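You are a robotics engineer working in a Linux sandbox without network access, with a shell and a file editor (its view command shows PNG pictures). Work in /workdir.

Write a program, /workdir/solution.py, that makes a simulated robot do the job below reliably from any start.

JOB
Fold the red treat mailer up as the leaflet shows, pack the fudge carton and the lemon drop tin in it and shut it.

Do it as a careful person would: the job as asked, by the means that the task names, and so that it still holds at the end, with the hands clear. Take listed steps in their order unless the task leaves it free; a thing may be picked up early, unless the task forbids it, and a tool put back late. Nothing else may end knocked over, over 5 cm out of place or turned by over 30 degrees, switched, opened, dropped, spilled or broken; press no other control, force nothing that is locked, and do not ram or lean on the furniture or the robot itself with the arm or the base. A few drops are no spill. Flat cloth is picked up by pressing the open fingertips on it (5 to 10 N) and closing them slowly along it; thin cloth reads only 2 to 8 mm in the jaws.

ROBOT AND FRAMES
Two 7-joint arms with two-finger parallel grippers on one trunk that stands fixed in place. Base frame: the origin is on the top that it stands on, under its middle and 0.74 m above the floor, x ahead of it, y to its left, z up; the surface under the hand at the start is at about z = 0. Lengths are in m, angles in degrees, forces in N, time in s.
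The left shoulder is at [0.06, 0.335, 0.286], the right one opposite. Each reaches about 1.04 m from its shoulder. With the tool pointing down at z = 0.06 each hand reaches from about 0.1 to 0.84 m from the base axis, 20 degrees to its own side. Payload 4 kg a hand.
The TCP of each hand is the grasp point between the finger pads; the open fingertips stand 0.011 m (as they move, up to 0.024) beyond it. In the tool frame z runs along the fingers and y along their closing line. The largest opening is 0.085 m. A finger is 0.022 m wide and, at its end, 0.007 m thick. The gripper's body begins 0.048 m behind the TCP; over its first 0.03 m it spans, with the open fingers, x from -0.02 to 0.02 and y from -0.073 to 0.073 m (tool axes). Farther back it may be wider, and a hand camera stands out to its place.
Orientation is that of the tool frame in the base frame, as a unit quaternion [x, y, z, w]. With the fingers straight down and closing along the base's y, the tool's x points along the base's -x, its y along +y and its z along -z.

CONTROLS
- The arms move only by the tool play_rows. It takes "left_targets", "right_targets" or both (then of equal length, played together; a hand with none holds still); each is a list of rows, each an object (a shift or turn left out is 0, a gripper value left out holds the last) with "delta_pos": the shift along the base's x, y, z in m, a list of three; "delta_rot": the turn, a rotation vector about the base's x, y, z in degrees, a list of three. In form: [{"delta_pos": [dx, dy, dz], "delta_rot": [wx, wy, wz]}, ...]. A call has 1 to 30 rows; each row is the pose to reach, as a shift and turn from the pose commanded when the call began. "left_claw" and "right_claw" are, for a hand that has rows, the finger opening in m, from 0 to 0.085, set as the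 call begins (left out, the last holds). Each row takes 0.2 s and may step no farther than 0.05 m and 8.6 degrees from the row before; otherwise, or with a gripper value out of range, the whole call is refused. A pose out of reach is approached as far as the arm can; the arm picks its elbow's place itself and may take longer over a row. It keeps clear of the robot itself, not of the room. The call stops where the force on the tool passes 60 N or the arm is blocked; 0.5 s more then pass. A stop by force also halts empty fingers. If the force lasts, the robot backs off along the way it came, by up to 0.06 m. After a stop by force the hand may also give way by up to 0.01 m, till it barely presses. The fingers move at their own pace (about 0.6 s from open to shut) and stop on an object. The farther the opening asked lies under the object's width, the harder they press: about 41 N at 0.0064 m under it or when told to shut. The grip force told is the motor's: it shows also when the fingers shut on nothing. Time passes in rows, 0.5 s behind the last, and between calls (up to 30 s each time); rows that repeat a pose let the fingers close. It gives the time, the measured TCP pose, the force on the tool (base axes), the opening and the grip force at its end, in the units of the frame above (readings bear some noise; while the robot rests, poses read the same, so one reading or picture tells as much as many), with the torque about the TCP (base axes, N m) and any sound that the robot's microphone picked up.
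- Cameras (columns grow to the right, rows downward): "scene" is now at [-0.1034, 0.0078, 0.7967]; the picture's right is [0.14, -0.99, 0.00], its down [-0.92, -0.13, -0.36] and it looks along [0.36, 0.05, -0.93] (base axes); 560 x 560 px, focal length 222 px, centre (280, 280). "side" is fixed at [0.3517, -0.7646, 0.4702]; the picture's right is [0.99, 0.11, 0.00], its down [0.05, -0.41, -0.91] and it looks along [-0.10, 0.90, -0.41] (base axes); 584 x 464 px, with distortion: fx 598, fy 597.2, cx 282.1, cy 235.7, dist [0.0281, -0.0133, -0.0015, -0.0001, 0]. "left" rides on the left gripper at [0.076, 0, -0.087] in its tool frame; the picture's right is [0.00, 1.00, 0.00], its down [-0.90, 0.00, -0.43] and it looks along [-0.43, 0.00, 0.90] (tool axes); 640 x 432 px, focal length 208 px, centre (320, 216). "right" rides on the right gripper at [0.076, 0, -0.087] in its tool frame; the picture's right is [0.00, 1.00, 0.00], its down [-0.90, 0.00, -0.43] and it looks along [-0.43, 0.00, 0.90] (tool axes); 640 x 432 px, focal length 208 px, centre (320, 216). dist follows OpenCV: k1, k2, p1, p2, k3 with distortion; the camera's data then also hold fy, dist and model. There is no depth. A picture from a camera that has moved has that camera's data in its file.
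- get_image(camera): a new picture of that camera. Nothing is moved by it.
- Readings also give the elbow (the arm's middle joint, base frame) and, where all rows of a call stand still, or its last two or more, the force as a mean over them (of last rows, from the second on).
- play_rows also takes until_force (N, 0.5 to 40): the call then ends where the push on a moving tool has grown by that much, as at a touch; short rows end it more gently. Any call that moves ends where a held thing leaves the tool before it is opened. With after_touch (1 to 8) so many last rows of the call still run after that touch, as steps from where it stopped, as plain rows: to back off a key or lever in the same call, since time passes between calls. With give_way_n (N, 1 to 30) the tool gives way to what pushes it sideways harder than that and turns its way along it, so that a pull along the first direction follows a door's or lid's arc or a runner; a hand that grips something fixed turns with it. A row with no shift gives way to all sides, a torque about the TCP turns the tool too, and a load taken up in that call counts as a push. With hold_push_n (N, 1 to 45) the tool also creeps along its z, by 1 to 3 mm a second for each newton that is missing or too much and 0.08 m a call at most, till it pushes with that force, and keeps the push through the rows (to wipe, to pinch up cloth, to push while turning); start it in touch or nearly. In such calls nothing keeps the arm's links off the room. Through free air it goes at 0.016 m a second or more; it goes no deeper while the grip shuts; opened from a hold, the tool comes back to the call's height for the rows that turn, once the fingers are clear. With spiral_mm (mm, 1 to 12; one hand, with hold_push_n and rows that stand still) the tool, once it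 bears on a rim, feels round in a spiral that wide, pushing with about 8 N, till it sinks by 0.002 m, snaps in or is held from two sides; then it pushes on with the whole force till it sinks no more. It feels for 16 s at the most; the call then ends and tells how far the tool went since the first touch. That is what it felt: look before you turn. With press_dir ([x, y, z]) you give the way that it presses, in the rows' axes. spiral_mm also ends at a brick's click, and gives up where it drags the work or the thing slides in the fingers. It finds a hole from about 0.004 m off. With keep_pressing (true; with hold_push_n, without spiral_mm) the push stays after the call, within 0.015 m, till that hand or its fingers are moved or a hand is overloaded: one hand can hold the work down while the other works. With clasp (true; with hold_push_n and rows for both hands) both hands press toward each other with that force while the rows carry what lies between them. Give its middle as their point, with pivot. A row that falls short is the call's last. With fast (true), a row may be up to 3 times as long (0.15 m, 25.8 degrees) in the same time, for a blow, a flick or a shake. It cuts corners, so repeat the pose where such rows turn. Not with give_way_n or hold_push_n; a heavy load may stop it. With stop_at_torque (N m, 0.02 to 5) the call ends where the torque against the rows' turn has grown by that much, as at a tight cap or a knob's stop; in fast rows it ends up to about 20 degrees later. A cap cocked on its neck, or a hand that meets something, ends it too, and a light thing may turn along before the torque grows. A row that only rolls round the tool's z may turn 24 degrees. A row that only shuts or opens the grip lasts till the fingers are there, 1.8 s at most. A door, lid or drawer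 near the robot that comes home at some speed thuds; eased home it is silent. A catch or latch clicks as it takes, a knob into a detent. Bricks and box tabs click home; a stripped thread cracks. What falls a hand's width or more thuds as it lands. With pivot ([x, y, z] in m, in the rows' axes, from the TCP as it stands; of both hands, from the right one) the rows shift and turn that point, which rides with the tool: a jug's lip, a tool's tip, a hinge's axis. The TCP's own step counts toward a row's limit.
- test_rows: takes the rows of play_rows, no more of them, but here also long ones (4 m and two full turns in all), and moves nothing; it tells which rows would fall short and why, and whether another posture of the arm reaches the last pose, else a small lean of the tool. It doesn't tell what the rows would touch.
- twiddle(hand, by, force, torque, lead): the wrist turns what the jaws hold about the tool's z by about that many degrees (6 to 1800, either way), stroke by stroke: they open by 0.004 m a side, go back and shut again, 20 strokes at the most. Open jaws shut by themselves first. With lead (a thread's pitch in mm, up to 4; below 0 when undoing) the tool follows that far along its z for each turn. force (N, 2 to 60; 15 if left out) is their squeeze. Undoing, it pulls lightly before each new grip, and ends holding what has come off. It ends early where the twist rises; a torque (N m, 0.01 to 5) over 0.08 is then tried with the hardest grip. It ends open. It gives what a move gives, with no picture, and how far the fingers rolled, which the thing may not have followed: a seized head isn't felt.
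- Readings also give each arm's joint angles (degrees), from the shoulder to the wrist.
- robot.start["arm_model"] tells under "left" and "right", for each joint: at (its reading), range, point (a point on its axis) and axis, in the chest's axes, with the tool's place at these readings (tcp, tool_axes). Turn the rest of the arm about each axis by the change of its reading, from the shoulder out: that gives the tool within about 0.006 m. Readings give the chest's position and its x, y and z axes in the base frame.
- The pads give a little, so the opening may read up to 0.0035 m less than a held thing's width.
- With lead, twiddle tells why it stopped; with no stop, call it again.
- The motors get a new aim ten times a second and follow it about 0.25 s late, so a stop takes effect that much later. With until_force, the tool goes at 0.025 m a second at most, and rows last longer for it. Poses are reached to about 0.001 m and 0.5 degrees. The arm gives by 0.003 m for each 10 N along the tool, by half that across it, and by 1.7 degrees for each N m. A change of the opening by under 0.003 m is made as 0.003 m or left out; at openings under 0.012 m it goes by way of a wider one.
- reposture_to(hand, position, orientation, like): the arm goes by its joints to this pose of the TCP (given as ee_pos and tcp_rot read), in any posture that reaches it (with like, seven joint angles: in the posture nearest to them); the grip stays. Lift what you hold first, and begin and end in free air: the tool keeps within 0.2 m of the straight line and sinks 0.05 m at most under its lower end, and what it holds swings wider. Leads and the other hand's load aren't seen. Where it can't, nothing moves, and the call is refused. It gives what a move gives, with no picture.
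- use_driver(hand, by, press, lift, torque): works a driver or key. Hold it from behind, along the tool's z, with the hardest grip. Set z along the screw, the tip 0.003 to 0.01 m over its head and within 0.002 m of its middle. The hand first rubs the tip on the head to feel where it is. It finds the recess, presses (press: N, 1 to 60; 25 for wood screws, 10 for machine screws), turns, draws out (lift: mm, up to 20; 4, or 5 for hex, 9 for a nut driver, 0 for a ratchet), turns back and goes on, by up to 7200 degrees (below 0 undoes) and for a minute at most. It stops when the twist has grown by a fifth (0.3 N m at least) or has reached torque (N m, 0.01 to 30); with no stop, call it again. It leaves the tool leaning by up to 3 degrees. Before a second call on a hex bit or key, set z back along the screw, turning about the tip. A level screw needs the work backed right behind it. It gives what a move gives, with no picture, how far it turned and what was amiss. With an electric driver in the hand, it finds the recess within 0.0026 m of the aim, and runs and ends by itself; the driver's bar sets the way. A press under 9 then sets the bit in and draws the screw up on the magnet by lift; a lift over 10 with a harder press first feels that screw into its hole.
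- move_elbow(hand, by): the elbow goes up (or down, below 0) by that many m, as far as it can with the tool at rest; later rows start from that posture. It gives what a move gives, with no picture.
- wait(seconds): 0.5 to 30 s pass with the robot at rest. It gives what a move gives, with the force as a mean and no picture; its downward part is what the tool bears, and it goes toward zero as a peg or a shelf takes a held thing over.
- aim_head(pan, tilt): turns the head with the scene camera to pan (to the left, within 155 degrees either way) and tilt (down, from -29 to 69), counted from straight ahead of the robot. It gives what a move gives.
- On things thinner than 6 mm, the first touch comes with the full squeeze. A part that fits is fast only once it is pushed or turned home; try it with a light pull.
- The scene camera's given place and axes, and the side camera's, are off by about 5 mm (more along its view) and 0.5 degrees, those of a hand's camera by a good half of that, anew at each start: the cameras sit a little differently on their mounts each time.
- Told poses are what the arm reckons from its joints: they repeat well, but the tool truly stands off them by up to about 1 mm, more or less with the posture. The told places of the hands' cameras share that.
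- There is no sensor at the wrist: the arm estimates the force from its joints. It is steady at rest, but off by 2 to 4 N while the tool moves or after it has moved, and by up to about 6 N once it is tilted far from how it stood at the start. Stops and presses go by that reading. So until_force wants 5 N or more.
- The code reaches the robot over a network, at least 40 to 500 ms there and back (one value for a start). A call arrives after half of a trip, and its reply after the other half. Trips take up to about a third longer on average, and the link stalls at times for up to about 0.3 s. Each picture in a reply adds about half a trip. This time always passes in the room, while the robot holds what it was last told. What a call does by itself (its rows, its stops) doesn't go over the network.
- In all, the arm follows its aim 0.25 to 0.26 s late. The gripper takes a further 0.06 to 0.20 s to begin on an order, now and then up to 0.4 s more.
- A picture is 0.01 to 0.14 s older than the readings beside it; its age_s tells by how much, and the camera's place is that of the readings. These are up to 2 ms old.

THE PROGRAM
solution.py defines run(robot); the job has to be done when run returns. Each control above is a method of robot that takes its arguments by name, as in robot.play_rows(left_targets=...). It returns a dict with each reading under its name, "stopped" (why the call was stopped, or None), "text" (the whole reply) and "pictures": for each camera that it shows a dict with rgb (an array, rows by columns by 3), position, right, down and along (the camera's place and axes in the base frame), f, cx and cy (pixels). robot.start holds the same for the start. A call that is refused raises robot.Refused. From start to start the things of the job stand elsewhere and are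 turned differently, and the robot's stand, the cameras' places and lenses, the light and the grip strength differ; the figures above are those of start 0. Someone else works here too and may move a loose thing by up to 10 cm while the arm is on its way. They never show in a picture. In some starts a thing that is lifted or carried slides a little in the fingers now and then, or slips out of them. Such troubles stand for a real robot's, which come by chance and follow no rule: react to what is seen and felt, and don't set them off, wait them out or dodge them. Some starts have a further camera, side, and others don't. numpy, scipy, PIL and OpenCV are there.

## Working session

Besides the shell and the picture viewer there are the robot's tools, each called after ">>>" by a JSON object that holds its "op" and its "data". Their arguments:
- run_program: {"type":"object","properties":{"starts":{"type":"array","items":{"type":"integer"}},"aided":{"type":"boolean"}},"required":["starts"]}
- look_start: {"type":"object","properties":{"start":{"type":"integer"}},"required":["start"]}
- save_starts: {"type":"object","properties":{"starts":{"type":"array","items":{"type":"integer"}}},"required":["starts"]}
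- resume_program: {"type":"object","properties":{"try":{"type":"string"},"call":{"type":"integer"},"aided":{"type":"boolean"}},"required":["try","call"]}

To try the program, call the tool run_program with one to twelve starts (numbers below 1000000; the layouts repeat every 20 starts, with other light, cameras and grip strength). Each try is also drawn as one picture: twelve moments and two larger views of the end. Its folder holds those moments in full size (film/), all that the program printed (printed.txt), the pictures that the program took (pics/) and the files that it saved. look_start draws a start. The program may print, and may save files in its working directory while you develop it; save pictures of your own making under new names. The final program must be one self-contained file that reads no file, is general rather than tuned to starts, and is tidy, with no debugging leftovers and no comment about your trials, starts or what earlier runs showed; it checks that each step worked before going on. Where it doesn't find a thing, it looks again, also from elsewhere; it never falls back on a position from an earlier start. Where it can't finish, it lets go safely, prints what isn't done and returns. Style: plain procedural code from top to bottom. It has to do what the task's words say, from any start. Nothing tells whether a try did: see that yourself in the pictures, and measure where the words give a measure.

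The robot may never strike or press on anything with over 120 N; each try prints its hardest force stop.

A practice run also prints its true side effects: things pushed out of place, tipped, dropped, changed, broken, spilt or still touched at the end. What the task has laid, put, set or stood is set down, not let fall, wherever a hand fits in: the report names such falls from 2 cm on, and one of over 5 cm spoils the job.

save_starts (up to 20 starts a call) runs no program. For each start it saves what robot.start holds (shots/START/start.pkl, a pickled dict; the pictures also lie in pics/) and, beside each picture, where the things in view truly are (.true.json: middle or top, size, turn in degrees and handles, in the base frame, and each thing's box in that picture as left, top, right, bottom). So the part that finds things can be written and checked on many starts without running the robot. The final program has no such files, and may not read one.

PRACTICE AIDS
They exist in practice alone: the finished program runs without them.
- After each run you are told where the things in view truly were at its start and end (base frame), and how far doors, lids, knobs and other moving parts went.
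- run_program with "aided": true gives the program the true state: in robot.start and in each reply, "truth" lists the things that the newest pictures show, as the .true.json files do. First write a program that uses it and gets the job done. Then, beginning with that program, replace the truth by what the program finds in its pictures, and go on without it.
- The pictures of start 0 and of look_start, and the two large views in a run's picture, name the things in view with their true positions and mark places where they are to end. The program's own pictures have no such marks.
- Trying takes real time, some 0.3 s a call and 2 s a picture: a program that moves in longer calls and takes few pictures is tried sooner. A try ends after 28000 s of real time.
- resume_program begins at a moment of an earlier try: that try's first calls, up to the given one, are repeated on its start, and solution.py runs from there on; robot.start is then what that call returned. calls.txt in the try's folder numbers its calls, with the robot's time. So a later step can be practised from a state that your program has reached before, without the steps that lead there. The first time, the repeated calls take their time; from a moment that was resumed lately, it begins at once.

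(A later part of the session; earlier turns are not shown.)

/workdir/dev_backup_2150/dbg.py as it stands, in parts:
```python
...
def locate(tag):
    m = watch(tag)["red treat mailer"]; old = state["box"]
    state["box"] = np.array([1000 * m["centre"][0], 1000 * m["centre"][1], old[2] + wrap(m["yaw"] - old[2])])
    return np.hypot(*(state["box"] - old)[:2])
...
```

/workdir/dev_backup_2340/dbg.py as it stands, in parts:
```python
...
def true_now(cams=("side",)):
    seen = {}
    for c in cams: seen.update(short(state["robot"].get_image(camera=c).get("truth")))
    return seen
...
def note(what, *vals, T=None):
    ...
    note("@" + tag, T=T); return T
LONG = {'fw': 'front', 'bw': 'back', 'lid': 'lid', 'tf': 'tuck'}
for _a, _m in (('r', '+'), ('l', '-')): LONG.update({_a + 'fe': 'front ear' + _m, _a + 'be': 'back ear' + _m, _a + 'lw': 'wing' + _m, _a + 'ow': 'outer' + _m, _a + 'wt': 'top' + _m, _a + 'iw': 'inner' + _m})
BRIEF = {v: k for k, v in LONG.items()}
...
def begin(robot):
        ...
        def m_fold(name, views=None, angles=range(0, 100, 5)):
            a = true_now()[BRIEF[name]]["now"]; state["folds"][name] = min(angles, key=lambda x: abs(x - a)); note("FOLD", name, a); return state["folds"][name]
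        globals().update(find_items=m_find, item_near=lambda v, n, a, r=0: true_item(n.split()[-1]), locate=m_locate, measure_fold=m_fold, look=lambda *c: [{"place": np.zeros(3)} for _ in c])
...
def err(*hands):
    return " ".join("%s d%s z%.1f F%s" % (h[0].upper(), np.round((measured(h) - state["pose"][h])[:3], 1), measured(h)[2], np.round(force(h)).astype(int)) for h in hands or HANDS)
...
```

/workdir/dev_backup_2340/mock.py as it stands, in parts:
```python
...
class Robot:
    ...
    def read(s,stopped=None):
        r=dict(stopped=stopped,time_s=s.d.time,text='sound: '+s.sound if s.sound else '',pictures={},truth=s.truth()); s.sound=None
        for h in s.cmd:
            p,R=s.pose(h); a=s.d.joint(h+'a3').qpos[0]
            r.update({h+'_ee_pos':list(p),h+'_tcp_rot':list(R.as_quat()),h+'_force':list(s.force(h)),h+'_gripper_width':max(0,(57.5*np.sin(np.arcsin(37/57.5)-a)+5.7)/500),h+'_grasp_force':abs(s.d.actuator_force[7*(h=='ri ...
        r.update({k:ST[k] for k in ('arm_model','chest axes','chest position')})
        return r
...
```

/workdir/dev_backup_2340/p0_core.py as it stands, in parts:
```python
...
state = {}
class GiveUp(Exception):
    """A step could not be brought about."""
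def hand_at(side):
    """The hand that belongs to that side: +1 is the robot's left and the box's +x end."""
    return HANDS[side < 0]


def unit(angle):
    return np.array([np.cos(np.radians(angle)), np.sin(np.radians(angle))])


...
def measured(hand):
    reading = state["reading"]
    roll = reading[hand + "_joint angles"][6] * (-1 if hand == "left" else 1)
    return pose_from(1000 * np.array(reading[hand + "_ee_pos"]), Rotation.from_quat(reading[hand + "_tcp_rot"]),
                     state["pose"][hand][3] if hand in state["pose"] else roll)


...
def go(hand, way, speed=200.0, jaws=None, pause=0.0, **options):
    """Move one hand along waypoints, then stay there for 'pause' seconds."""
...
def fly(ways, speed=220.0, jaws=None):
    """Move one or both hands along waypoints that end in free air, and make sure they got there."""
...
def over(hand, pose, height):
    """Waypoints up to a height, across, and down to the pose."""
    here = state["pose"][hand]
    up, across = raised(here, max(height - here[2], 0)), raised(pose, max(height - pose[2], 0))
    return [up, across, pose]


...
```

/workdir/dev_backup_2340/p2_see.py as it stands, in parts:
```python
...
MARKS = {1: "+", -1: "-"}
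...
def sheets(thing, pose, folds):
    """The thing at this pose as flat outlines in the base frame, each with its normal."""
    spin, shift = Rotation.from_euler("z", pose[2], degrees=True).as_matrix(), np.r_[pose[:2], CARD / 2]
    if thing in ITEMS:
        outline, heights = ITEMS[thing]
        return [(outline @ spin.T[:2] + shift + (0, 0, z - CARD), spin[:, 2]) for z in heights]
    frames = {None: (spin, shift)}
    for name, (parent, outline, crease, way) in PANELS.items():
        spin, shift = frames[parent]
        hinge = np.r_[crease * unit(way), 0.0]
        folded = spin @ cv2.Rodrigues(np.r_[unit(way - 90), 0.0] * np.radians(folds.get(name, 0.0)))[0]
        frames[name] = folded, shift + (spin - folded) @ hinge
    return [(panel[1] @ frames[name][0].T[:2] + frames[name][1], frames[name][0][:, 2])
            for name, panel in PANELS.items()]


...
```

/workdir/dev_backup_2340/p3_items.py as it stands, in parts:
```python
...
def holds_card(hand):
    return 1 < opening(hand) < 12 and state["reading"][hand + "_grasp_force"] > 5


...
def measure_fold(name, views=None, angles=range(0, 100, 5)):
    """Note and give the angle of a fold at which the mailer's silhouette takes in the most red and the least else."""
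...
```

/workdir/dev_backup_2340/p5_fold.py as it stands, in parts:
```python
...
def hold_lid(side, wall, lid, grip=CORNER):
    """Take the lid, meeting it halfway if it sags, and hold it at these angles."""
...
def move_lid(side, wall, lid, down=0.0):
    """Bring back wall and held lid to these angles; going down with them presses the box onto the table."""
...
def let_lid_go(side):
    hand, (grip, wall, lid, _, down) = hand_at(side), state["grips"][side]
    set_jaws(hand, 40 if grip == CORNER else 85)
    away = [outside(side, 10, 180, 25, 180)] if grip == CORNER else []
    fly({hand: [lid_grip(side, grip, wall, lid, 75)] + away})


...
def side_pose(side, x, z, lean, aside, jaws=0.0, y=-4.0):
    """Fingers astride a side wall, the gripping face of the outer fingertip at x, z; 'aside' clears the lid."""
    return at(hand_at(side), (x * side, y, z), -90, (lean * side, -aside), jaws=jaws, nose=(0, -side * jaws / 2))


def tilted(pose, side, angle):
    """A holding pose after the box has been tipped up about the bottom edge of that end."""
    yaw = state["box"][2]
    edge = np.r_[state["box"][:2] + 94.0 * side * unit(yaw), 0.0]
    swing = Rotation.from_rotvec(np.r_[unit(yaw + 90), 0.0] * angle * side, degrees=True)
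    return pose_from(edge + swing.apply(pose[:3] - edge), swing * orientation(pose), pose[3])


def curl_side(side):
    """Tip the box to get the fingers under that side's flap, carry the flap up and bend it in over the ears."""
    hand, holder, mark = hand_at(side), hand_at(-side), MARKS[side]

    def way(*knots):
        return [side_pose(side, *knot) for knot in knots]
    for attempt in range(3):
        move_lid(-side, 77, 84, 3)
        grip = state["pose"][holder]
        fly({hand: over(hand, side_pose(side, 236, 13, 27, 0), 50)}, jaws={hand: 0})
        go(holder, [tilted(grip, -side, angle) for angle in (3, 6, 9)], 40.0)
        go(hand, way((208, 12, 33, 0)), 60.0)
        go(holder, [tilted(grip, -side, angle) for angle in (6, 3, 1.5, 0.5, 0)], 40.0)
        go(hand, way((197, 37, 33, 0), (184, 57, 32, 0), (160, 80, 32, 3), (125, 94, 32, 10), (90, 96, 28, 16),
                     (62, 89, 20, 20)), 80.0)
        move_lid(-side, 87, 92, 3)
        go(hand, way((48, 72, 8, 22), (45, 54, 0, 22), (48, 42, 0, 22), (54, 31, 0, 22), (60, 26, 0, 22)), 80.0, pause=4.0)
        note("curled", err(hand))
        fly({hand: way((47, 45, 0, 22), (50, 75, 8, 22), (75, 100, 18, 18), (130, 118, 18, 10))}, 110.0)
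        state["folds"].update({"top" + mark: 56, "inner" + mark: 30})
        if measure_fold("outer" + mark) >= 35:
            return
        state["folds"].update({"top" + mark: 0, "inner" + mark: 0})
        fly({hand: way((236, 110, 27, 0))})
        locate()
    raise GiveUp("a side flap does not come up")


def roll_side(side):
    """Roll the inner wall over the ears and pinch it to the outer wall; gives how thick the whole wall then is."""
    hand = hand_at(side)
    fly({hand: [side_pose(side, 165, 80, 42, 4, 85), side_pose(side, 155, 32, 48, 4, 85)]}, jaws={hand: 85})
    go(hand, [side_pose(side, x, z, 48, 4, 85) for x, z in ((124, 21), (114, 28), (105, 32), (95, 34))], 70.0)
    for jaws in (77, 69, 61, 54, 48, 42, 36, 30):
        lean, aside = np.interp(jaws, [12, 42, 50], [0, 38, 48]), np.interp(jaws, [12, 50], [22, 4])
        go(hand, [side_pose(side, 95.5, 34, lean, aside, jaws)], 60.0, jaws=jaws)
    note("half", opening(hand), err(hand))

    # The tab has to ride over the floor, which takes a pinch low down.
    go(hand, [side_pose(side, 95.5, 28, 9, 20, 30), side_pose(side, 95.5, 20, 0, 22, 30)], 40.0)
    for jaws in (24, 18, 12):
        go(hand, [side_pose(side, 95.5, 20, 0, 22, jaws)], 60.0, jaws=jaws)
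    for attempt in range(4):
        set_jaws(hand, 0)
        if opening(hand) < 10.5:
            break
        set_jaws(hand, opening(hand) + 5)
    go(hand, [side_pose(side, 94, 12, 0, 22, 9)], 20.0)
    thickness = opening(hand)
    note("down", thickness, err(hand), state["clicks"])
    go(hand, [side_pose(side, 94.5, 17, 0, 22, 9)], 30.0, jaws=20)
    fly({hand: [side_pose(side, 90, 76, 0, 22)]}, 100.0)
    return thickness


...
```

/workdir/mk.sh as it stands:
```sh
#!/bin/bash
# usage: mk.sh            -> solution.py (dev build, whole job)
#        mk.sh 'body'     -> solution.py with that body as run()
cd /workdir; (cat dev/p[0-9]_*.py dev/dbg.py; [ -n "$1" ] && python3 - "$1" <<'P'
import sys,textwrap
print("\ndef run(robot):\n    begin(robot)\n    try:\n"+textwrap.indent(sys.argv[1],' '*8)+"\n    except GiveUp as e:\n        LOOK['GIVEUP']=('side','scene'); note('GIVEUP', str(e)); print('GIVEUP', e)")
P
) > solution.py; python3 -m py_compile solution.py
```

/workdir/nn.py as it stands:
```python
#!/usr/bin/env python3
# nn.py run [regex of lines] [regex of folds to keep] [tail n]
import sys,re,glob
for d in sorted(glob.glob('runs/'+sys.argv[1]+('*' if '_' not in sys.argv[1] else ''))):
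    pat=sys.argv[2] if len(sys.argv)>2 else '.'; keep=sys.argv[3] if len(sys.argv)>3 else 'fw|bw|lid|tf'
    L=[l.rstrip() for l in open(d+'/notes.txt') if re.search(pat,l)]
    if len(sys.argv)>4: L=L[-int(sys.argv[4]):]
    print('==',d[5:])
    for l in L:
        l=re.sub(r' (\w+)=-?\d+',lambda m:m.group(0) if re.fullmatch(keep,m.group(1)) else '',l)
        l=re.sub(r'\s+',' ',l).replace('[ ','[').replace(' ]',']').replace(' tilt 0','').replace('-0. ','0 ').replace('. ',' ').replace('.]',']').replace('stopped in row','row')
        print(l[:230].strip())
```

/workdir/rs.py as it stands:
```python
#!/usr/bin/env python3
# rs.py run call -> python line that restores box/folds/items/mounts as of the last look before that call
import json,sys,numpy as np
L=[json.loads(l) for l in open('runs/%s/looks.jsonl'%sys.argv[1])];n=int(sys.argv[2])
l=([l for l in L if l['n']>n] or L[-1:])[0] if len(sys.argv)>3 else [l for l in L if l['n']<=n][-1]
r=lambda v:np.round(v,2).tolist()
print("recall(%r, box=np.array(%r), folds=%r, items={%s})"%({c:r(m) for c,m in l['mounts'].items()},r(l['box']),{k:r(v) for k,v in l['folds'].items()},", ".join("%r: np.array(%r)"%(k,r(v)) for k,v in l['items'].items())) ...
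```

>>> {"op": "resume_program", "data": {"try": "070_start38", "call": 220, "aided": true}}

```text
start 38: the program ran to its end; ended at 366 s after 38 calls; force stops 0; side effects: treat box lid is still touched; treat box left dust is still touched; treat box right inner is still touched; picture: runs/071_start38/film.png
truly, at the start (base frame, m): red treat mailer middle [0.546, 0.046, 0.002], turned 155.0 degrees; fudge carton middle [0.248, -0.135, 0.009], turned -148.0 degrees; red treat mailer inside top [0.545, 0.042, 0.003], turned 155.0 degrees; lemon drop tin middle [0.225, 0.217, 0.009], turned 30.0 degrees; red treat mailer right front ear middle [0.477, 0.165, 0.002], turned to -0.0 degrees (shut 90.0, open 0.0); red treat mailer right wall top middle [0.406, 0.111, 0.002], turned to -0.0 degrees (shut 90.0, open 0.0); red treat mailer right outer wall middle [0.435, 0.097, 0.002], turned to -0.0 degrees (shut 90.0, open 0.0); red treat mailer front wall middle [0.58, 0.119, 0.002], turned to 0.0 degrees (shut 90.0, open 0.0); red treat mailer right inner wall middle [0.377, 0.124, 0.002], turned to -0.0 degrees (shut 90.0, open 0.0); mailer leaflet middle [0.48, -0.33, 0.133], turned 180.0 degrees; red treat mailer lid middle [0.48, -0.099, 0.002], turned to -0.0 degrees (shut 90.0, open 0.0); red treat mailer tuck flap middle [0.448, -0.167, 0.002], turned to -0.0 degrees (shut 90.0, open 0.0); red treat mailer right lid wing middle [0.386, -0.056, 0.002], turned to 0.0 degrees (shut 90.0, open 0.0); red treat mailer right back ear middle [0.411, 0.021, 0.002], turned to 0.0 degrees (shut 90.0, open 0.0); red treat mailer back wall middle [0.513, -0.028, 0.002], turned to -0.0 degrees (shut 90.0, open 0.0); red treat mailer left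 lid wing middle [0.573, -0.143, 0.002], turned to 0.0 degrees (shut 90.0, open 0.0)
truly, at the end (base frame, m): red treat mailer middle [0.443, 0.039, 0.002], turned 91.0 degrees; fudge carton middle [0.438, 0.362, 0.009], turned -180.0 degrees; red treat mailer inside top [0.439, 0.039, 0.004], turned 91.0 degrees; lemon drop tin middle [0.333, 0.362, 0.009], turned 71.0 degrees; red treat mailer right inner wall middle [0.442, 0.114, 0.046], turned to 131.2 degrees (shut 90.0, open 0.0); red treat mailer left lid wing middle [0.393, -0.066, 0.11], turned to -0.4 degrees (shut 90.0, open 0.0); red treat mailer right front ear middle [0.472, 0.129, 0.031], turned to 89.2 degrees (shut 90.0, open 0.0); red treat mailer right outer wall middle [0.441, 0.133, 0.032], turned to 88.0 degrees (shut 90.0, open 0.0); red treat mailer right wall top middle [0.441, 0.133, 0.064], turned to 8.8 degrees (shut 90.0, open 0.0); red treat mailer front wall middle [0.495, 0.039, 0.031], turned to 87.7 degrees (shut 90.0, open 0.0); red treat mailer right back ear middle [0.412, 0.128, 0.03], turned to 89.3 degrees (shut 90.0, open 0.0); red treat mailer back wall middle [0.391, 0.038, 0.031], turned to 89.5 degrees (shut 90.0, open 0.0); red treat mailer left inner wall middle [0.444, -0.072, 0.072], turned to 28.2 degrees (shut 90.0, open 0.0); red treat mailer lid middle [0.392, 0.037, 0.11], turned to 2.2 degrees (shut 90.0, open 0.0); red treat mailer tuck flap middle [0.408, 0.037, 0.181], turned to 31.8 degrees (shut 90.0, open 0.0); red treat mailer right lid wing middle [0.391, 0.141, 0.111], turned to -0.7 degrees (shut 90.0, open 0.0)
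truly, parts that move: red treat mailer right front ear turns from 90 (shut) to 0 (open) degrees: -0 at the start, -27.9 to 162.7 on the way, 89.2 at the end; red treat mailer right wall top turns from 90 (shut) to 0 (open) degrees: -0 at the start, -0.7 to 13 on the way, 8.8 at the end; red treat mailer right outer wall turns from 90 (shut) to 0 (open) degrees: -0 at the start, -0.2 to 90.4 on the way, 88 at the end; red treat mailer front wall turns from 90 (shut) to 0 (open) degrees: 0 at the start, 0 to 146.9 on the way, 87.7 at the end; red treat mailer right inner wall turns from 90 (shut) to 0 (open) degrees: -0 at the start, -0 to 131.2 on the way, 131.2 at the end; red treat mailer lid turns from 90 (shut) to 0 (open) degrees: -0 at the start, -2 to 7.3 on the way, 2.2 at the end; red treat mailer tuck flap turns from 90 (shut) to 0 (open) degrees: -0 at the start, -0 to 107.8 on the way, 31.8 at the end; red treat mailer right lid wing turns from 90 (shut) to 0 (open) degrees: 0 at the start, -0.8 to 0.8 on the way, -0.7 at the end
```

```bash
cd /workdir && python3 nn.py 071 . 'lid|bw|fw|row|rwt|riw|rfe|rbe' 60
```

```text
== 071_start38
343 #3 LOC [68 48 52] moved [-2.9 -1.7 0.1] | off 0.9 3.7 -0.1 bw=90 fw=88 lid=3
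345 #4 lid moved R d[0.7 -0.3 3.2] z145.4 F[2 0 10]
345 #5 moved L d[-0.1 0.1 -0.1] z201.9 F[-2 0 1] R d[0.7 -0.3 3.2] z145.4 F[2 0 10] 2.8 | off 0.9 3.7 -0.1 bw=81 fw=88 lid=3
349 #7 flown L d[0.2 -0.5 -0.9] z33.5 F[-2 1 1] R d[0.7 -0.2 3.2] z145.4 F[2 0 10] 2.8 | off 0.9 3.7 -0.1 bw=81 lid=3
350 #9 tilted L d[0.2 -0.7 -0.4] z34.0 F[-2 1 1] R d[0.2 0 -0.2] z141.9 F[1 2 2] 2.8 | off -4.1 4.7 -1.1 tilt 3 bw=81 lid=3
352 #11 under L d[0.9 0.6 -0.4] z31.7 F[-1 3 1] R d[0.4 -1.2 -0.2] z141.9 F[1 0 2] 2.8 | off -10.1 4.7 -1.1 tilt 1 lid=2 rbe=82 rfe=92 riw=2 row=4 rwt=2
353 #13 level L d[2.9 6.3 0.9] z33.0 F[1 11 2] R d[1.8 -6.7 5.7] z147.9 F[-3 -15 16] 3.1 | off -2.1 6.7 -2.1 tilt 1 lid=-2 rbe=82 rfe=92 riw=9 rwt=9
354 #15 (197, 37, 33, 0) L d[1.7 2.9 2.1] z59.2 F[1 6 5] R d[1.6 -4.2 4.4] z146.6 F[-2 -9 12] 3.1 | off 0.9 6.7 -2.1 tilt 1 lid=-2 rbe=82 rfe=92 riw=37 rwt=13
355 #17 (184, 57, 32, 0) L d[-0.3 0.5 -0.4] z77.0 F[0 2 1] R d[0.4 -0.4 1.8] z144.0 F[-1 -1 5] 3.1 | off 6.9 6.7 -2.1 rbe=82 rfe=92 riw=57 row=6 rwt=13
356 #19 (160, 80, 32, 3) L d[0.1 -0.2 -0.3] z100.0 F[-2 2 1] R d[0.2 0.2 1.2] z143.4 F[0 1 5] 3.1 | off 7.9 5.7 -2.1 rbe=82 rfe=92 riw=58 row=25 rwt=12
358 #21 (125, 94, 32, 10) L d[0 -0.2 -0.3] z113.7 F[-1 1 1] R d[0.2 0.3 1.2] z143.4 F[0 1 5] 3.1 | off 7.9 5.7 -2.1 rbe=82 rfe=92 riw=62 row=45 rwt=12
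359 #23 (90, 96, 28, 16) L d[-0.8 -0.3 -0.1] z116.2 F[0 1 2] R d[0.1 0.3 1.2] z143.4 F[0 2 5] 3.1 | off 7.9 5.7 -2.1 rbe=85 rfe=92 riw=63 row=66 rwt=12
360 #25 (62, 89, 20, 20) L d[-0.1 -0.6 -0.1] z110.0 F[-1 2 2] R d[0.1 0.3 1.2] z143.4 F[0 2 5] 3.1 | off 7.9 5.7 -2.1 fw=88 rbe=89 rfe=92 riw=62 row=86 rwt=10
361 #26 lid moved R d[0.8 0 0.5] z144.5 F[-1 1 4]
361 #27 lid L d[0.7 -0.4 0.3] z110.4 F[0 2 2] R d[0.8 0 0.5] z144.5 F[-1 1 4] 3.1 | off 8.9 3.7 -0.1 fw=88 lid=2 rbe=89 rfe=92 riw=62 row=86 rwt=10
362 #29 (48, 72, 8, 22) L d[0.4 -0.2 -0] z94.0 F[0 1 1] R d[0.5 0.1 0.5] z144.5 F[-1 2 2] 3.1 | off 8.9 3.7 -0.1 bw=90 fw=88 lid=2 rbe=90 rfe=92 riw=77 row=90 rwt=12
363 #31 (45, 54, 0, 22) L d[0.2 -1.1 0.2] z76.5 F[0 1 2] R d[0.7 0 0.5] z144.5 F[-1 2 1] 2.8 | off 8.9 3.7 -0.1 bw=90 fw=88 lid=2 rbe=90 rfe=92 riw=98 row=90 rwt=11
364 #33 (48, 42, 0, 22) L d[-0.2 -0.5 -0.5] z63.8 F[0 0 2] R d[0.6 0.1 0.5] z144.5 F[-1 2 1] 2.8 | off 9.9 3.7 -0.1 bw=90 fw=88 lid=2 rbe=89 rfe=92 riw=110 row=84 rwt=10
365 #35 (54, 31, 0, 22) L d[0 -1.4 0.5] z53.8 F[0 -1 4] R d[0.7 0.2 0.5] z144.5 F[0 3 1] 2.8 | off 9.9 3.7 -0.1 bw=90 fw=88 lid=2 rbe=89 rfe=89 riw=122 row=85 rwt=9
366 #37 (60, 26, 0, 22) L d[-0.2 -1 -0.8] z47.5 F[0 -1 1] R d[0.7 0.7 0.4] z144.4 F[0 4 1] 3.1 | off 11.9 3.7 0.9 bw=90 fw=88 lid=2 rbe=89 rfe=89 riw=131 row=88 rwt=9
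```

```bash
cd /workdir && ./mk.sh "$(python3 rs.py 070_start38 220 x)
state['shift']=np.array([30.,60,0]); state['grips'][-1]=(CORNER,87,92,0.0,0.0)
ONLY[0]='lid|bw|fw|r'
def T(w):
    t=true_now(('scene','left')); note(w, err('right'), 'tip z', 1000*t['riw']['centre'][2], 'fwz', 1000*t['fw']['centre'][2], 'mid z', 1000*t['red treat mailer']['centre'][2], T=t)
locate(); side=1; hand,holder='left','right'
way=lambda *k:[side_pose(side,*a) for a in k]
move_lid(-side,77,84,0); T('moved')
grip=state['pose'][holder]
fly({hand: over(hand, side_pose(side, 236, 13, 27, 0), 50)}, jaws={hand: 0}); T('flown')
for lift in (0,3,8):
    go(holder, [raised(tilted(grip, -side, a),lift) for a in (0,3, 6, 9)], 40.0); T('tilted %d'%lift)
    go(holder, [raised(tilted(grip, -side, a),lift) for a in (6, 3, 0)]+[grip], 40.0); T('level')
go(holder,[raised(grip,20)],40.0);T('lift20')
go(holder,[raised(grip,40)],40.0);T('lift40')
go(holder,[grip],40.0);T('level')
move_lid(-side,77,84,3); T('moved')
grip=state['pose'][holder]
for a in (3,6,9): go(holder, [tilted(grip, -side, a)], 40.0); T('tilted')
"
```

```text
(no output)
```

>>> {"op": "resume_program", "data": {"try": "070_start38", "call": 220, "aided": true}}

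```text
start 38: the program crashed; ended at 349 s after 9 calls; force stops 0; side effects: treat box lid is still touched; treat box left dust is still touched; picture: runs/072_start38/film.png
truly, at the start (base frame, m): red treat mailer middle [0.546, 0.046, 0.002], turned 155.0 degrees; fudge carton middle [0.248, -0.135, 0.009], turned -148.0 degrees; red treat mailer inside top [0.545, 0.042, 0.003], turned 155.0 degrees; lemon drop tin middle [0.225, 0.217, 0.009], turned 30.0 degrees; red treat mailer right front ear middle [0.477, 0.165, 0.002], turned to -0.0 degrees (shut 90.0, open 0.0); red treat mailer right wall top middle [0.406, 0.111, 0.002], turned to -0.0 degrees (shut 90.0, open 0.0); red treat mailer right outer wall middle [0.435, 0.097, 0.002], turned to -0.0 degrees (shut 90.0, open 0.0); red treat mailer front wall middle [0.58, 0.119, 0.002], turned to 0.0 degrees (shut 90.0, open 0.0); red treat mailer right inner wall middle [0.377, 0.124, 0.002], turned to -0.0 degrees (shut 90.0, open 0.0); mailer leaflet middle [0.48, -0.33, 0.133], turned 180.0 degrees; red treat mailer lid middle [0.48, -0.099, 0.002], turned to -0.0 degrees (shut 90.0, open 0.0); red treat mailer tuck flap middle [0.448, -0.167, 0.002], turned to -0.0 degrees (shut 90.0, open 0.0); red treat mailer right lid wing middle [0.386, -0.056, 0.002], turned to 0.0 degrees (shut 90.0, open 0.0); red treat mailer right back ear middle [0.411, 0.021, 0.002], turned to 0.0 degrees (shut 90.0, open 0.0); red treat mailer back wall middle [0.513, -0.028, 0.002], turned to -0.0 degrees (shut 90.0, open 0.0); red treat mailer left lid wing middle [0.573, -0.143, 0.002], turned to 0.0 degrees (shut 90.0, open 0.0)
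truly, at the end (base frame, m): red treat mailer middle [0.441, 0.028, 0.002], turned 90.0 degrees; fudge carton middle [0.438, 0.362, 0.009], turned -180.0 degrees; lemon drop tin middle [0.333, 0.362, 0.009], turned 71.0 degrees; red treat mailer left lid wing middle [0.375, -0.075, 0.109], turned to 0.2 degrees (shut 90.0, open 0.0); red treat mailer right inner wall middle [0.442, 0.214, 0.002], turned to 0.6 degrees (shut 90.0, open 0.0); red treat mailer tuck flap middle [0.381, 0.028, 0.181], turned to 31.8 degrees (shut 90.0, open 0.0); red treat mailer lid middle [0.376, 0.028, 0.109], turned to 2.8 degrees (shut 90.0, open 0.0); red treat mailer right wall top middle [0.442, 0.183, 0.002], turned to -0.6 degrees (shut 90.0, open 0.0); red treat mailer left inner wall middle [0.441, -0.081, 0.073], turned to 28.2 degrees (shut 90.0, open 0.0); red treat mailer left back ear middle [0.407, -0.065, 0.032], turned to 81.8 degrees (shut 90.0, open 0.0); red treat mailer right outer wall middle [0.442, 0.151, 0.002], turned to 0.4 degrees (shut 90.0, open 0.0); red treat mailer left wall top middle [0.441, -0.102, 0.049], turned to 56.3 degrees (shut 90.0, open 0.0); red treat mailer left outer wall middle [0.441, -0.084, 0.024], turned to 49.9 degrees (shut 90.0, open 0.0); red treat mailer back wall middle [0.385, 0.028, 0.03], turned to 81.1 degrees (shut 90.0, open 0.0); red treat mailer left front ear middle [0.471, -0.062, 0.03], turned to 88.8 degrees (shut 90.0, open 0.0); red treat mailer right back ear middle [0.408, 0.121, 0.032], turned to 82.4 degrees (shut 90.0, open 0.0)
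truly, parts that move: red treat mailer right front ear turns from 90 (shut) to 0 (open) degrees: -0 at the start, -0 to -0 on the way, -0 at the end; red treat mailer right wall top turns from 90 (shut) to 0 (open) degrees: -0 at the start, -0.6 to -0 on the way, -0.6 at the end; red treat mailer right outer wall turns from 90 (shut) to 0 (open) degrees: -0 at the start, -0 to 0.4 on the way, 0.4 at the end; red treat mailer front wall turns from 90 (shut) to 0 (open) degrees: 0 at the start, 0 to 87.7 on the way, 87.7 at the end; red treat mailer right inner wall turns from 90 (shut) to 0 (open) degrees: -0 at the start, -0 to 0.6 on the way, 0.6 at the end; red treat mailer lid turns from 90 (shut) to 0 (open) degrees: -0 at the start, -0 to 2.8 on the way, 2.8 at the end; red treat mailer tuck flap turns from 90 (shut) to 0 (open) degrees: -0 at the start, -0 to 31.8 on the way, 31.8 at the end; red treat mailer right lid wing turns from 90 (shut) to 0 (open) degrees: 0 at the start, -0.8 to 0 on the way, -0.7 at the end
Traceback (most recent call last):
  File "solution.py", line 1527, in run
    fly({hand: over(hand, side_pose(side, 236, 13, 27, 0), 50)}, jaws={hand: 0}); T('flown')
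                                                                                  ~^^^^^^^^^
  File "solution.py", line 1522, in T
    t=true_now(('scene','left')); note(w, err('right'), 'tip z', 1000*t['riw']['centre'][2], 'fwz', 1000*t['fw']['centre'][2], 'mid z', 1000*t['red treat mailer']['centre'][2], T=t)
                                                                                                         ~^^^^^^
KeyError: 'fw'
```

```bash
cd /workdir && python3 nn.py 072 . 'lid|bw|fw|row|rwt|riw' 60
```

```text
== 072_start38
343 #3 LOC [69 59 70] moved [-3.1 0.6 -0.4] | off 1.1 1.4 0.4 bw=89 fw=88 lid=3
345 #4 lid moved R d[0.2 -0.3 0.3] z145.5 F[3 1 4]
345 #6 moved R d[0.2 -0.3 0.3] z145.5 F[3 1 4] tip z 2.0 fwz 30.0 mid z 2.0 | off 1.1 2.4 0.4 bw=81 fw=88 lid=3
```

```bash
cd /workdir && sed -i "s/ 'fwz', 1000\*t\['fw'\]\['centre'\]\[2\],/ 'fwz', 1000*t.get('fw',{'centre':[0,0,0]})['centre'][2],/" solution.py
```

```text
(no output)
```

>>> {"op": "resume_program", "data": {"try": "070_start38", "call": 220, "aided": true}}

```text
start 38: the program ran to its end; ended at 367 s after 48 calls; force stops 0; side effects: treat box lid is still touched; treat box left dust is still touched; picture: runs/073_start38/film.png
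truly, at the start (base frame, m): red treat mailer middle [0.546, 0.046, 0.002], turned 155.0 degrees; fudge carton middle [0.248, -0.135, 0.009], turned -148.0 degrees; red treat mailer inside top [0.545, 0.042, 0.003], turned 155.0 degrees; lemon drop tin middle [0.225, 0.217, 0.009], turned 30.0 degrees; red treat mailer right front ear middle [0.477, 0.165, 0.002], turned to -0.0 degrees (shut 90.0, open 0.0); red treat mailer right wall top middle [0.406, 0.111, 0.002], turned to -0.0 degrees (shut 90.0, open 0.0); red treat mailer right outer wall middle [0.435, 0.097, 0.002], turned to -0.0 degrees (shut 90.0, open 0.0); red treat mailer front wall middle [0.58, 0.119, 0.002], turned to 0.0 degrees (shut 90.0, open 0.0); red treat mailer right inner wall middle [0.377, 0.124, 0.002], turned to -0.0 degrees (shut 90.0, open 0.0); mailer leaflet middle [0.48, -0.33, 0.133], turned 180.0 degrees; red treat mailer lid middle [0.48, -0.099, 0.002], turned to -0.0 degrees (shut 90.0, open 0.0); red treat mailer tuck flap middle [0.448, -0.167, 0.002], turned to -0.0 degrees (shut 90.0, open 0.0); red treat mailer right lid wing middle [0.386, -0.056, 0.002], turned to 0.0 degrees (shut 90.0, open 0.0); red treat mailer right back ear middle [0.411, 0.021, 0.002], turned to 0.0 degrees (shut 90.0, open 0.0); red treat mailer back wall middle [0.513, -0.028, 0.002], turned to -0.0 degrees (shut 90.0, open 0.0); red treat mailer left lid wing middle [0.573, -0.143, 0.002], turned to 0.0 degrees (shut 90.0, open 0.0)
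truly, at the end (base frame, m): red treat mailer middle [0.439, 0.032, 0.015], turned 90.0 degrees; fudge carton middle [0.438, 0.362, 0.009], turned -180.0 degrees; lemon drop tin middle [0.333, 0.362, 0.009], turned 71.0 degrees; red treat mailer left lid wing middle [0.376, -0.086, 0.106], turned to -0.1 degrees (shut 90.0, open 0.0); red treat mailer right inner wall middle [0.439, 0.216, 0.043], turned to 0.6 degrees (shut 90.0, open 0.0); red treat mailer right wall top middle [0.439, 0.185, 0.038], turned to -0.6 degrees (shut 90.0, open 0.0); red treat mailer tuck flap middle [0.381, 0.005, 0.193], turned to 31.8 degrees (shut 90.0, open 0.0); red treat mailer lid middle [0.376, 0.016, 0.121], turned to 0.2 degrees (shut 90.0, open 0.0); red treat mailer left inner wall middle [0.439, -0.087, 0.069], turned to 28.2 degrees (shut 90.0, open 0.0); red treat mailer right outer wall middle [0.439, 0.153, 0.033], turned to 0.7 degrees (shut 90.0, open 0.0); red treat mailer left back ear middle [0.407, -0.065, 0.031], turned to 81.6 degrees (shut 90.0, open 0.0); red treat mailer left wall top middle [0.439, -0.104, 0.043], turned to 56.1 degrees (shut 90.0, open 0.0); red treat mailer left outer wall middle [0.439, -0.082, 0.021], turned to 49.7 degrees (shut 90.0, open 0.0); red treat mailer back wall middle [0.384, 0.027, 0.044], turned to 83.6 degrees (shut 90.0, open 0.0); red treat mailer left front ear middle [0.47, -0.062, 0.03], turned to 88.8 degrees (shut 90.0, open 0.0); red treat mailer right front ear middle [0.469, 0.116, 0.056], turned to 91.5 degrees (shut 90.0, open 0.0)
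truly, parts that move: red treat mailer right front ear turns from 90 (shut) to 0 (open) degrees: -0 at the start, -0 to 91.5 on the way, 91.5 at the end; red treat mailer right wall top turns from 90 (shut) to 0 (open) degrees: -0 at the start, -0.6 to -0 on the way, -0.6 at the end; red treat mailer right outer wall turns from 90 (shut) to 0 (open) degrees: -0 at the start, -0 to 0.7 on the way, 0.7 at the end; red treat mailer front wall turns from 90 (shut) to 0 (open) degrees: 0 at the start, 0 to 87.7 on the way, 87.7 at the end; red treat mailer right inner wall turns from 90 (shut) to 0 (open) degrees: -0 at the start, -0 to 0.6 on the way, 0.6 at the end; red treat mailer lid turns from 90 (shut) to 0 (open) degrees: -0 at the start, -0 to 2.9 on the way, 0.2 at the end; red treat mailer tuck flap turns from 90 (shut) to 0 (open) degrees: -0 at the start, -0 to 31.8 on the way, 31.8 at the end; red treat mailer right lid wing turns from 90 (shut) to 0 (open) degrees: 0 at the start, -0.8 to 0 on the way, -0.7 at the end
```

```bash
cd /workdir && python3 nn.py 073 . 'lid|bw|fw|row|rwt|riw' 60
```

```text
== 073_start38
343 #3 LOC [69 58 69] moved [-3.1 0.6 -0.4] | off 1.1 1.4 0.4 bw=89 fw=88 lid=3
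345 #4 lid moved R d[0.2 -0.3 0.3] z145.5 F[3 1 4]
345 #6 moved R d[0.2 -0.3 0.3] z145.5 F[3 1 4] tip z 2.0 fwz 30.0 mid z 2.0 | off 1.0 2.4 0.4 bw=81 fw=88 lid=3
349 #9 flown R d[0.2 -0.3 0.3] z145.5 F[3 0 4] tip z 2.0 fwz 0 mid z 2.0 | off 1.0 3.4 0.4 bw=81 lid=3
350 #12 tilted 0 R d[0 0.4 0.7] z145.7 F[1 4 4] tip z 18.0 fwz 0 mid z 7.0 | off -6.9 1.3 -0.6 tilt 3 bw=81 lid=2
352 #15 level R d[0.8 -1 1.6] z146.8 F[0 0 7] tip z 2.0 fwz 0 mid z 2.0 | off 4.1 1.4 -0.6 bw=81 lid=3
354 #18 tilted 3 R d[0.3 0.3 0.3] z148.3 F[1 2 1] tip z 43.0 fwz 0 mid z 16.0 | off 4.0 5.4 0.4 tilt 8 bw=82
355 #21 level R d[0.9 0.7 1.9] z147.1 F[0 2 6] tip z 2.0 fwz 0 mid z 2.0 | off 6.0 4.4 0.4 bw=83
357 #24 tilted 8 R d[0.4 0.1 -0.1] z152.9 F[0 3 0] tip z 47.0 fwz 0 mid z 19.0 | off 4.0 5.4 0.4 tilt 9 bw=80
358 #27 level R d[0.5 0.7 2.1] z147.3 F[0 2 7] tip z 3.0 fwz 0 mid z 2.0 | off 6.0 5.4 0.4 bw=83
360 #30 lift20 R d[0.4 -0.1 -0.1] z165.1 F[0 2 1] tip z 10.0 fwz 0 mid z 10.0 | off 4.0 7.4 0.4 tilt 9 bw=75
361 #33 lift40 R d[0.1 0.3 0.1] z185.3 F[0 3 1] tip z 28.0 fwz 0 mid z 29.0 | off 4.0 7.4 0.4 tilt 11 bw=73
363 #36 level R d[0.5 0.6 2] z147.2 F[-1 2 7] tip z 3.0 fwz 0 mid z 2.0 | off 6.0 5.4 0.4 bw=83
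364 #37 lid moved R d[0.8 0.2 5] z147.2 F[-2 2 13]
364 #39 moved R d[0.8 0.2 5] z147.2 F[-2 2 13] tip z 3.0 fwz 0 mid z 2.0 | off 6.0 5.4 0.4 bw=84
365 #42 tilted R d[0.8 0.2 4.6] z147.1 F[-2 2 12] tip z 17.0 fwz 0 mid z 6.0 | off 6.0 5.4 0.4 tilt 3 bw=84
366 #45 tilted R d[0.5 0.6 4.3] z146.8 F[0 1 10] tip z 30.0 fwz 0 mid z 11.0 | off 5.0 5.4 0.4 tilt 6 bw=84
367 #48 tilted R d[0.6 0.9 3.9] z146.0 F[1 2 9] tip z 43.0 fwz 0 mid z 15.0 | off 5.0 5.4 0.4 tilt 8 bw=84
```

```bash
cd /workdir && python3 - <<'E'
import re
p='dev/p2_see.py';s=open(p).read()
s=s.replace('''    frames = {None: (spin, shift)}
''','''    # The floor's own angle tips the whole box up on one of its ends.
    frames = {None: (spin, shift + (0, 0, 94.0 * abs(unit(folds.get("floor", 0.0))[1])))}
''')
open(p,'w').write(s)
p='dev/dbg.py';s=open(p).read()
s=s.replace("LONG = {'fw'","LONG = {'floor': 'floor', 'fw'")
s=s.replace('''a = true_now()[BRIEF[name]]["now"]; state''','''a = true_now()[BRIEF[name]]["now"] if name != "floor" else 9 * np.sign(angles[-1]); state''')
open(p,'w').write(s)
p='dev/p5_fold.py';s=open(p).read()
a=s.index('def curl_side');b=s.index('def roll_side')
s=s[:a]+'''def get_under_flap(side):
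    """One hand tips the box by its lid, so that the other can put its fingers under that side's flap."""
    hand, holder = hand_at(side), hand_at(-side)
    for attempt in range(4):
        move_lid(-side, 77, 84, 3)
        grip = state["pose"][holder]
        fly({hand: over(hand, side_pose(side, 236, 13, 27, 0), 50)}, jaws={hand: 0})
        go(holder, [tilted(grip, -side, angle) for angle in (3, 6, 9)], 40.0)
        tipped = abs(measure_fold("floor", angles=side * np.arange(12))) >= 7
        if tipped:
            go(hand, [side_pose(side, 208, 12, 33, 0)], 60.0)
        go(holder, [tilted(grip, -side, angle) for angle in (6, 3, 1.5, 0.5, 0)], 40.0)
        state["folds"]["floor"] = 0
        note("under", err())
        # Fingers that met the flap's cut edge are pushed aside by it.
        if tipped and holds_card(holder) and np.hypot(*(measured(hand) - state["pose"][hand])[:2]) < 3.5:
            return
        fly({hand: [side_pose(side, 240, 13, 27, 0), side_pose(side, 240, 90, 20, 0)]}, 100.0)
        let_lid_go(-side)
        locate("back", "lid")
        hold_lid(-side, 77, 84)
        locate()
    raise GiveUp("the fingers do not get under a side flap")


def curl_side(side):
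    """Carry that side's flap up and bend it in over the ears."""
    hand, mark = hand_at(side), MARKS[side]

    def way(*knots):
        return [side_pose(side, *knot) for knot in knots]
    for attempt in range(3):
        get_under_flap(side)
        go(hand, way((197, 37, 33, 0), (184, 57, 32, 0), (160, 80, 32, 3), (125, 94, 32, 10), (90, 96, 28, 16),
                     (62, 89, 20, 20)), 80.0)
        move_lid(-side, 87, 92, 3)
        go(hand, way((48, 72, 8, 22), (45, 54, 0, 22), (48, 42, 0, 22), (54, 31, 0, 22), (60, 26, 0, 22)), 80.0, pause=4.0)
        note("curled", err(hand))
        fly({hand: way((47, 45, 0, 22), (50, 75, 8, 22), (75, 100, 18, 18), (130, 118, 18, 10))}, 110.0)
        state["folds"].update({"top" + mark: 56, "inner" + mark: 30})
        if measure_fold("outer" + mark) >= 25:
            locate("outer" + mark)
            return
        state["folds"].update({"top" + mark: 0, "inner" + mark: 0})
        fly({hand: way((236, 110, 27, 0))})
        locate()
    raise GiveUp("a side flap does not come up")


'''+s[b:]
open(p,'w').write(s)
E
./mk.sh "$(python3 rs.py 070_start38 220 x)
state['shift']=np.array([30.,60,0]); state['grips'][-1]=(CORNER,87,92,0.0,0.0)
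ONLY[0]='lid|bw|fw|r'
real=note_fold
def nf(n,sc): real(n,sc); say('   '+str((sc-sc.min()).astype(int)))
globals()['note_fold']=nf
locate(); curl_side(1); close_side(1)
"
```

```text
(no output)
```

>>> {"op": "resume_program", "data": {"try": "070_start38", "call": 220, "aided": true}}

```text
start 38: the program ran to its end; ended at 413 s after 64 calls; force stops 0; side effects: treat box lid is still touched; treat box left dust is still touched; picture: runs/074_start38/film.png
truly, at the start (base frame, m): red treat mailer middle [0.546, 0.046, 0.002], turned 155.0 degrees; fudge carton middle [0.248, -0.135, 0.009], turned -148.0 degrees; red treat mailer inside top [0.545, 0.042, 0.003], turned 155.0 degrees; lemon drop tin middle [0.225, 0.217, 0.009], turned 30.0 degrees; red treat mailer right front ear middle [0.477, 0.165, 0.002], turned to -0.0 degrees (shut 90.0, open 0.0); red treat mailer right wall top middle [0.406, 0.111, 0.002], turned to -0.0 degrees (shut 90.0, open 0.0); red treat mailer right outer wall middle [0.435, 0.097, 0.002], turned to -0.0 degrees (shut 90.0, open 0.0); red treat mailer front wall middle [0.58, 0.119, 0.002], turned to 0.0 degrees (shut 90.0, open 0.0); red treat mailer right inner wall middle [0.377, 0.124, 0.002], turned to -0.0 degrees (shut 90.0, open 0.0); mailer leaflet middle [0.48, -0.33, 0.133], turned 180.0 degrees; red treat mailer lid middle [0.48, -0.099, 0.002], turned to -0.0 degrees (shut 90.0, open 0.0); red treat mailer tuck flap middle [0.448, -0.167, 0.002], turned to -0.0 degrees (shut 90.0, open 0.0); red treat mailer right lid wing middle [0.386, -0.056, 0.002], turned to 0.0 degrees (shut 90.0, open 0.0); red treat mailer right back ear middle [0.411, 0.021, 0.002], turned to 0.0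 degrees (shut 90.0, open 0.0); red treat mailer back wall middle [0.513, -0.028, 0.002], turned to -0.0 degrees (shut 90.0, open 0.0); red treat mailer left lid wing middle [0.573, -0.143, 0.002], turned to 0.0 degrees (shut 90.0, open 0.0)
truly, at the end (base frame, m): red treat mailer middle [0.443, 0.037, 0.002], turned 89.0 degrees; fudge carton middle [0.438, 0.362, 0.009], turned -180.0 degrees; red treat mailer inside top [0.439, 0.037, 0.003], turned 89.0 degrees; lemon drop tin middle [0.333, 0.362, 0.009], turned 71.0 degrees; red treat mailer left lid wing middle [0.392, -0.066, 0.11], turned to 0.1 degrees (shut 90.0, open 0.0); red treat mailer right wall top middle [0.444, 0.127, 0.059], turned to 94.8 degrees (shut 90.0, open 0.0); red treat mailer right lid wing middle [0.394, 0.14, 0.11], turned to -0.7 degrees (shut 90.0, open 0.0); red treat mailer right inner wall middle [0.444, 0.123, 0.031], turned to 84.5 degrees (shut 90.0, open 0.0); red treat mailer right outer wall middle [0.444, 0.13, 0.031], turned to 89.5 degrees (shut 90.0, open 0.0); red treat mailer right front ear middle [0.474, 0.126, 0.03], turned to 89.4 degrees (shut 90.0, open 0.0); red treat mailer left inner wall middle [0.442, -0.074, 0.072], turned to 28.2 degrees (shut 90.0, open 0.0); red treat mailer lid middle [0.393, 0.037, 0.109], turned to 2.5 degrees (shut 90.0, open 0.0); red treat mailer tuck flap middle [0.408, 0.037, 0.18], turned to 31.7 degrees (shut 90.0, open 0.0); red treat mailer left wall top middle [0.442, -0.094, 0.049], turned to 56.1 degrees (shut 90.0, open 0.0); red treat mailer front wall middle [0.496, 0.036, 0.03], turned to 88.4 degrees (shut 90.0, open 0.0); red treat mailer left back ear middle [0.413, -0.055, 0.029], turned to 85.5 degrees (shut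 90.0, open 0.0)
truly, parts that move: red treat mailer right front ear turns from 90 (shut) to 0 (open) degrees: -0 at the start, -0 to 91.5 on the way, 89.4 at the end; red treat mailer right wall top turns from 90 (shut) to 0 (open) degrees: -0 at the start, -0.6 to 99.1 on the way, 94.8 at the end; red treat mailer right outer wall turns from 90 (shut) to 0 (open) degrees: -0 at the start, -0 to 90.5 on the way, 89.5 at the end; red treat mailer front wall turns from 90 (shut) to 0 (open) degrees: 0 at the start, 0 to 88.4 on the way, 88.4 at the end; red treat mailer right inner wall turns from 90 (shut) to 0 (open) degrees: -0 at the start, -0 to 110.6 on the way, 84.5 at the end; red treat mailer lid turns from 90 (shut) to 0 (open) degrees: -0 at the start, -0 to 3.9 on the way, 2.5 at the end; red treat mailer tuck flap turns from 90 (shut) to 0 (open) degrees: -0 at the start, -0 to 31.8 on the way, 31.7 at the end; red treat mailer right lid wing turns from 90 (shut) to 0 (open) degrees: 0 at the start, -0.8 to 0 on the way, -0.7 at the end
```

```bash
cd /workdir && python3 nn.py 074 . 'lid|bw|fw|row|rwt|riw' 60
```

```text
== 074_start38
343 #3 LOC [69 59 69] moved [-3.1 0.6 -0.4] | off 1.1 1.4 0.4 bw=89 fw=88 lid=3
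345 #4 lid moved R d[0.8 -0.2 3.2] z145.4 F[2 0 9]
350 #9 FOLD floor~4 | off -3.9 0.3 -0.6 tilt 3 bw=80 lid=4
[8773 11588 14292 16487 17669 17212 15414 13088 10272 7164 3650 0]
352 #10 under L d[0.1 -0.2 -0.4] z34.0 F[-1 1 0] R d[0.7 -0.2 2] z144.2 F[-1 0 7]
357 #16 LOC [87 65 76] moved [8.4 -0.1 -0.1] bw~78 lid~4 | off 0.7 1.5 0.5
362 #19 lid gripped 2.8 R d[0.4 -0.1 -0] z145.1 F[0 2 1]
362 #22 LOC [59 44 57] moved [-1.5 1.8 0.3] | off 2.1 1.7 0.2 bw=82 lid=2
364 #23 lid moved R d[0.5 -0.1 3.1] z145.2 F[-1 2 8]
366 #28 FOLD floor~9 | off 1.1 2.7 0.2 tilt 9 bw=82
[0 2166 4799 7737 10694 13842 16871 20201 23336 23764 21899 18343]
369 #30 under L d[0.6 -0.2 -0.6] z31.5 F[-2 2 0] R d[0.9 -0.5 3.1] z145.2 F[-1 0 8]
374 #32 lid moved R d[-0.3 -0.5 2.2] z146.2 F[-3 0 7]
380 #33 curled L d[-0.1 -0.9 0.1] z48.4 F[0 -1 2]
382 #37 FOLD row~50 | off 1.1 -0.3 0.2 lid=2 riw=27 row=50 rwt=56
[0 244 578 984 1169 1701 2282 2950 3702 4626 5123 4646 3956 3248
2433 2178 2042 1855 1773 1688]
382 #40 LOC [61 40 53] moved [-0.9 -1.2 -0.1] row~49 | off 2.0 0.9 0.4 lid=2 riw=27 row=50 rwt=56
397 #50 half 30.5 L d[0.7 -0.1 0.4] z61.2 F[1 0 2]
> #52 row 1 (left hand): the held thing left the tool; the commanded pose i
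406 #57 down 9.5 L d[0.7 2.1 8.3] z42.8 F[-2 5 16] 0
413 #63 pressed L d[0.5 -2.4 12.2] z84.0 F[-4 -2 24] 1
```

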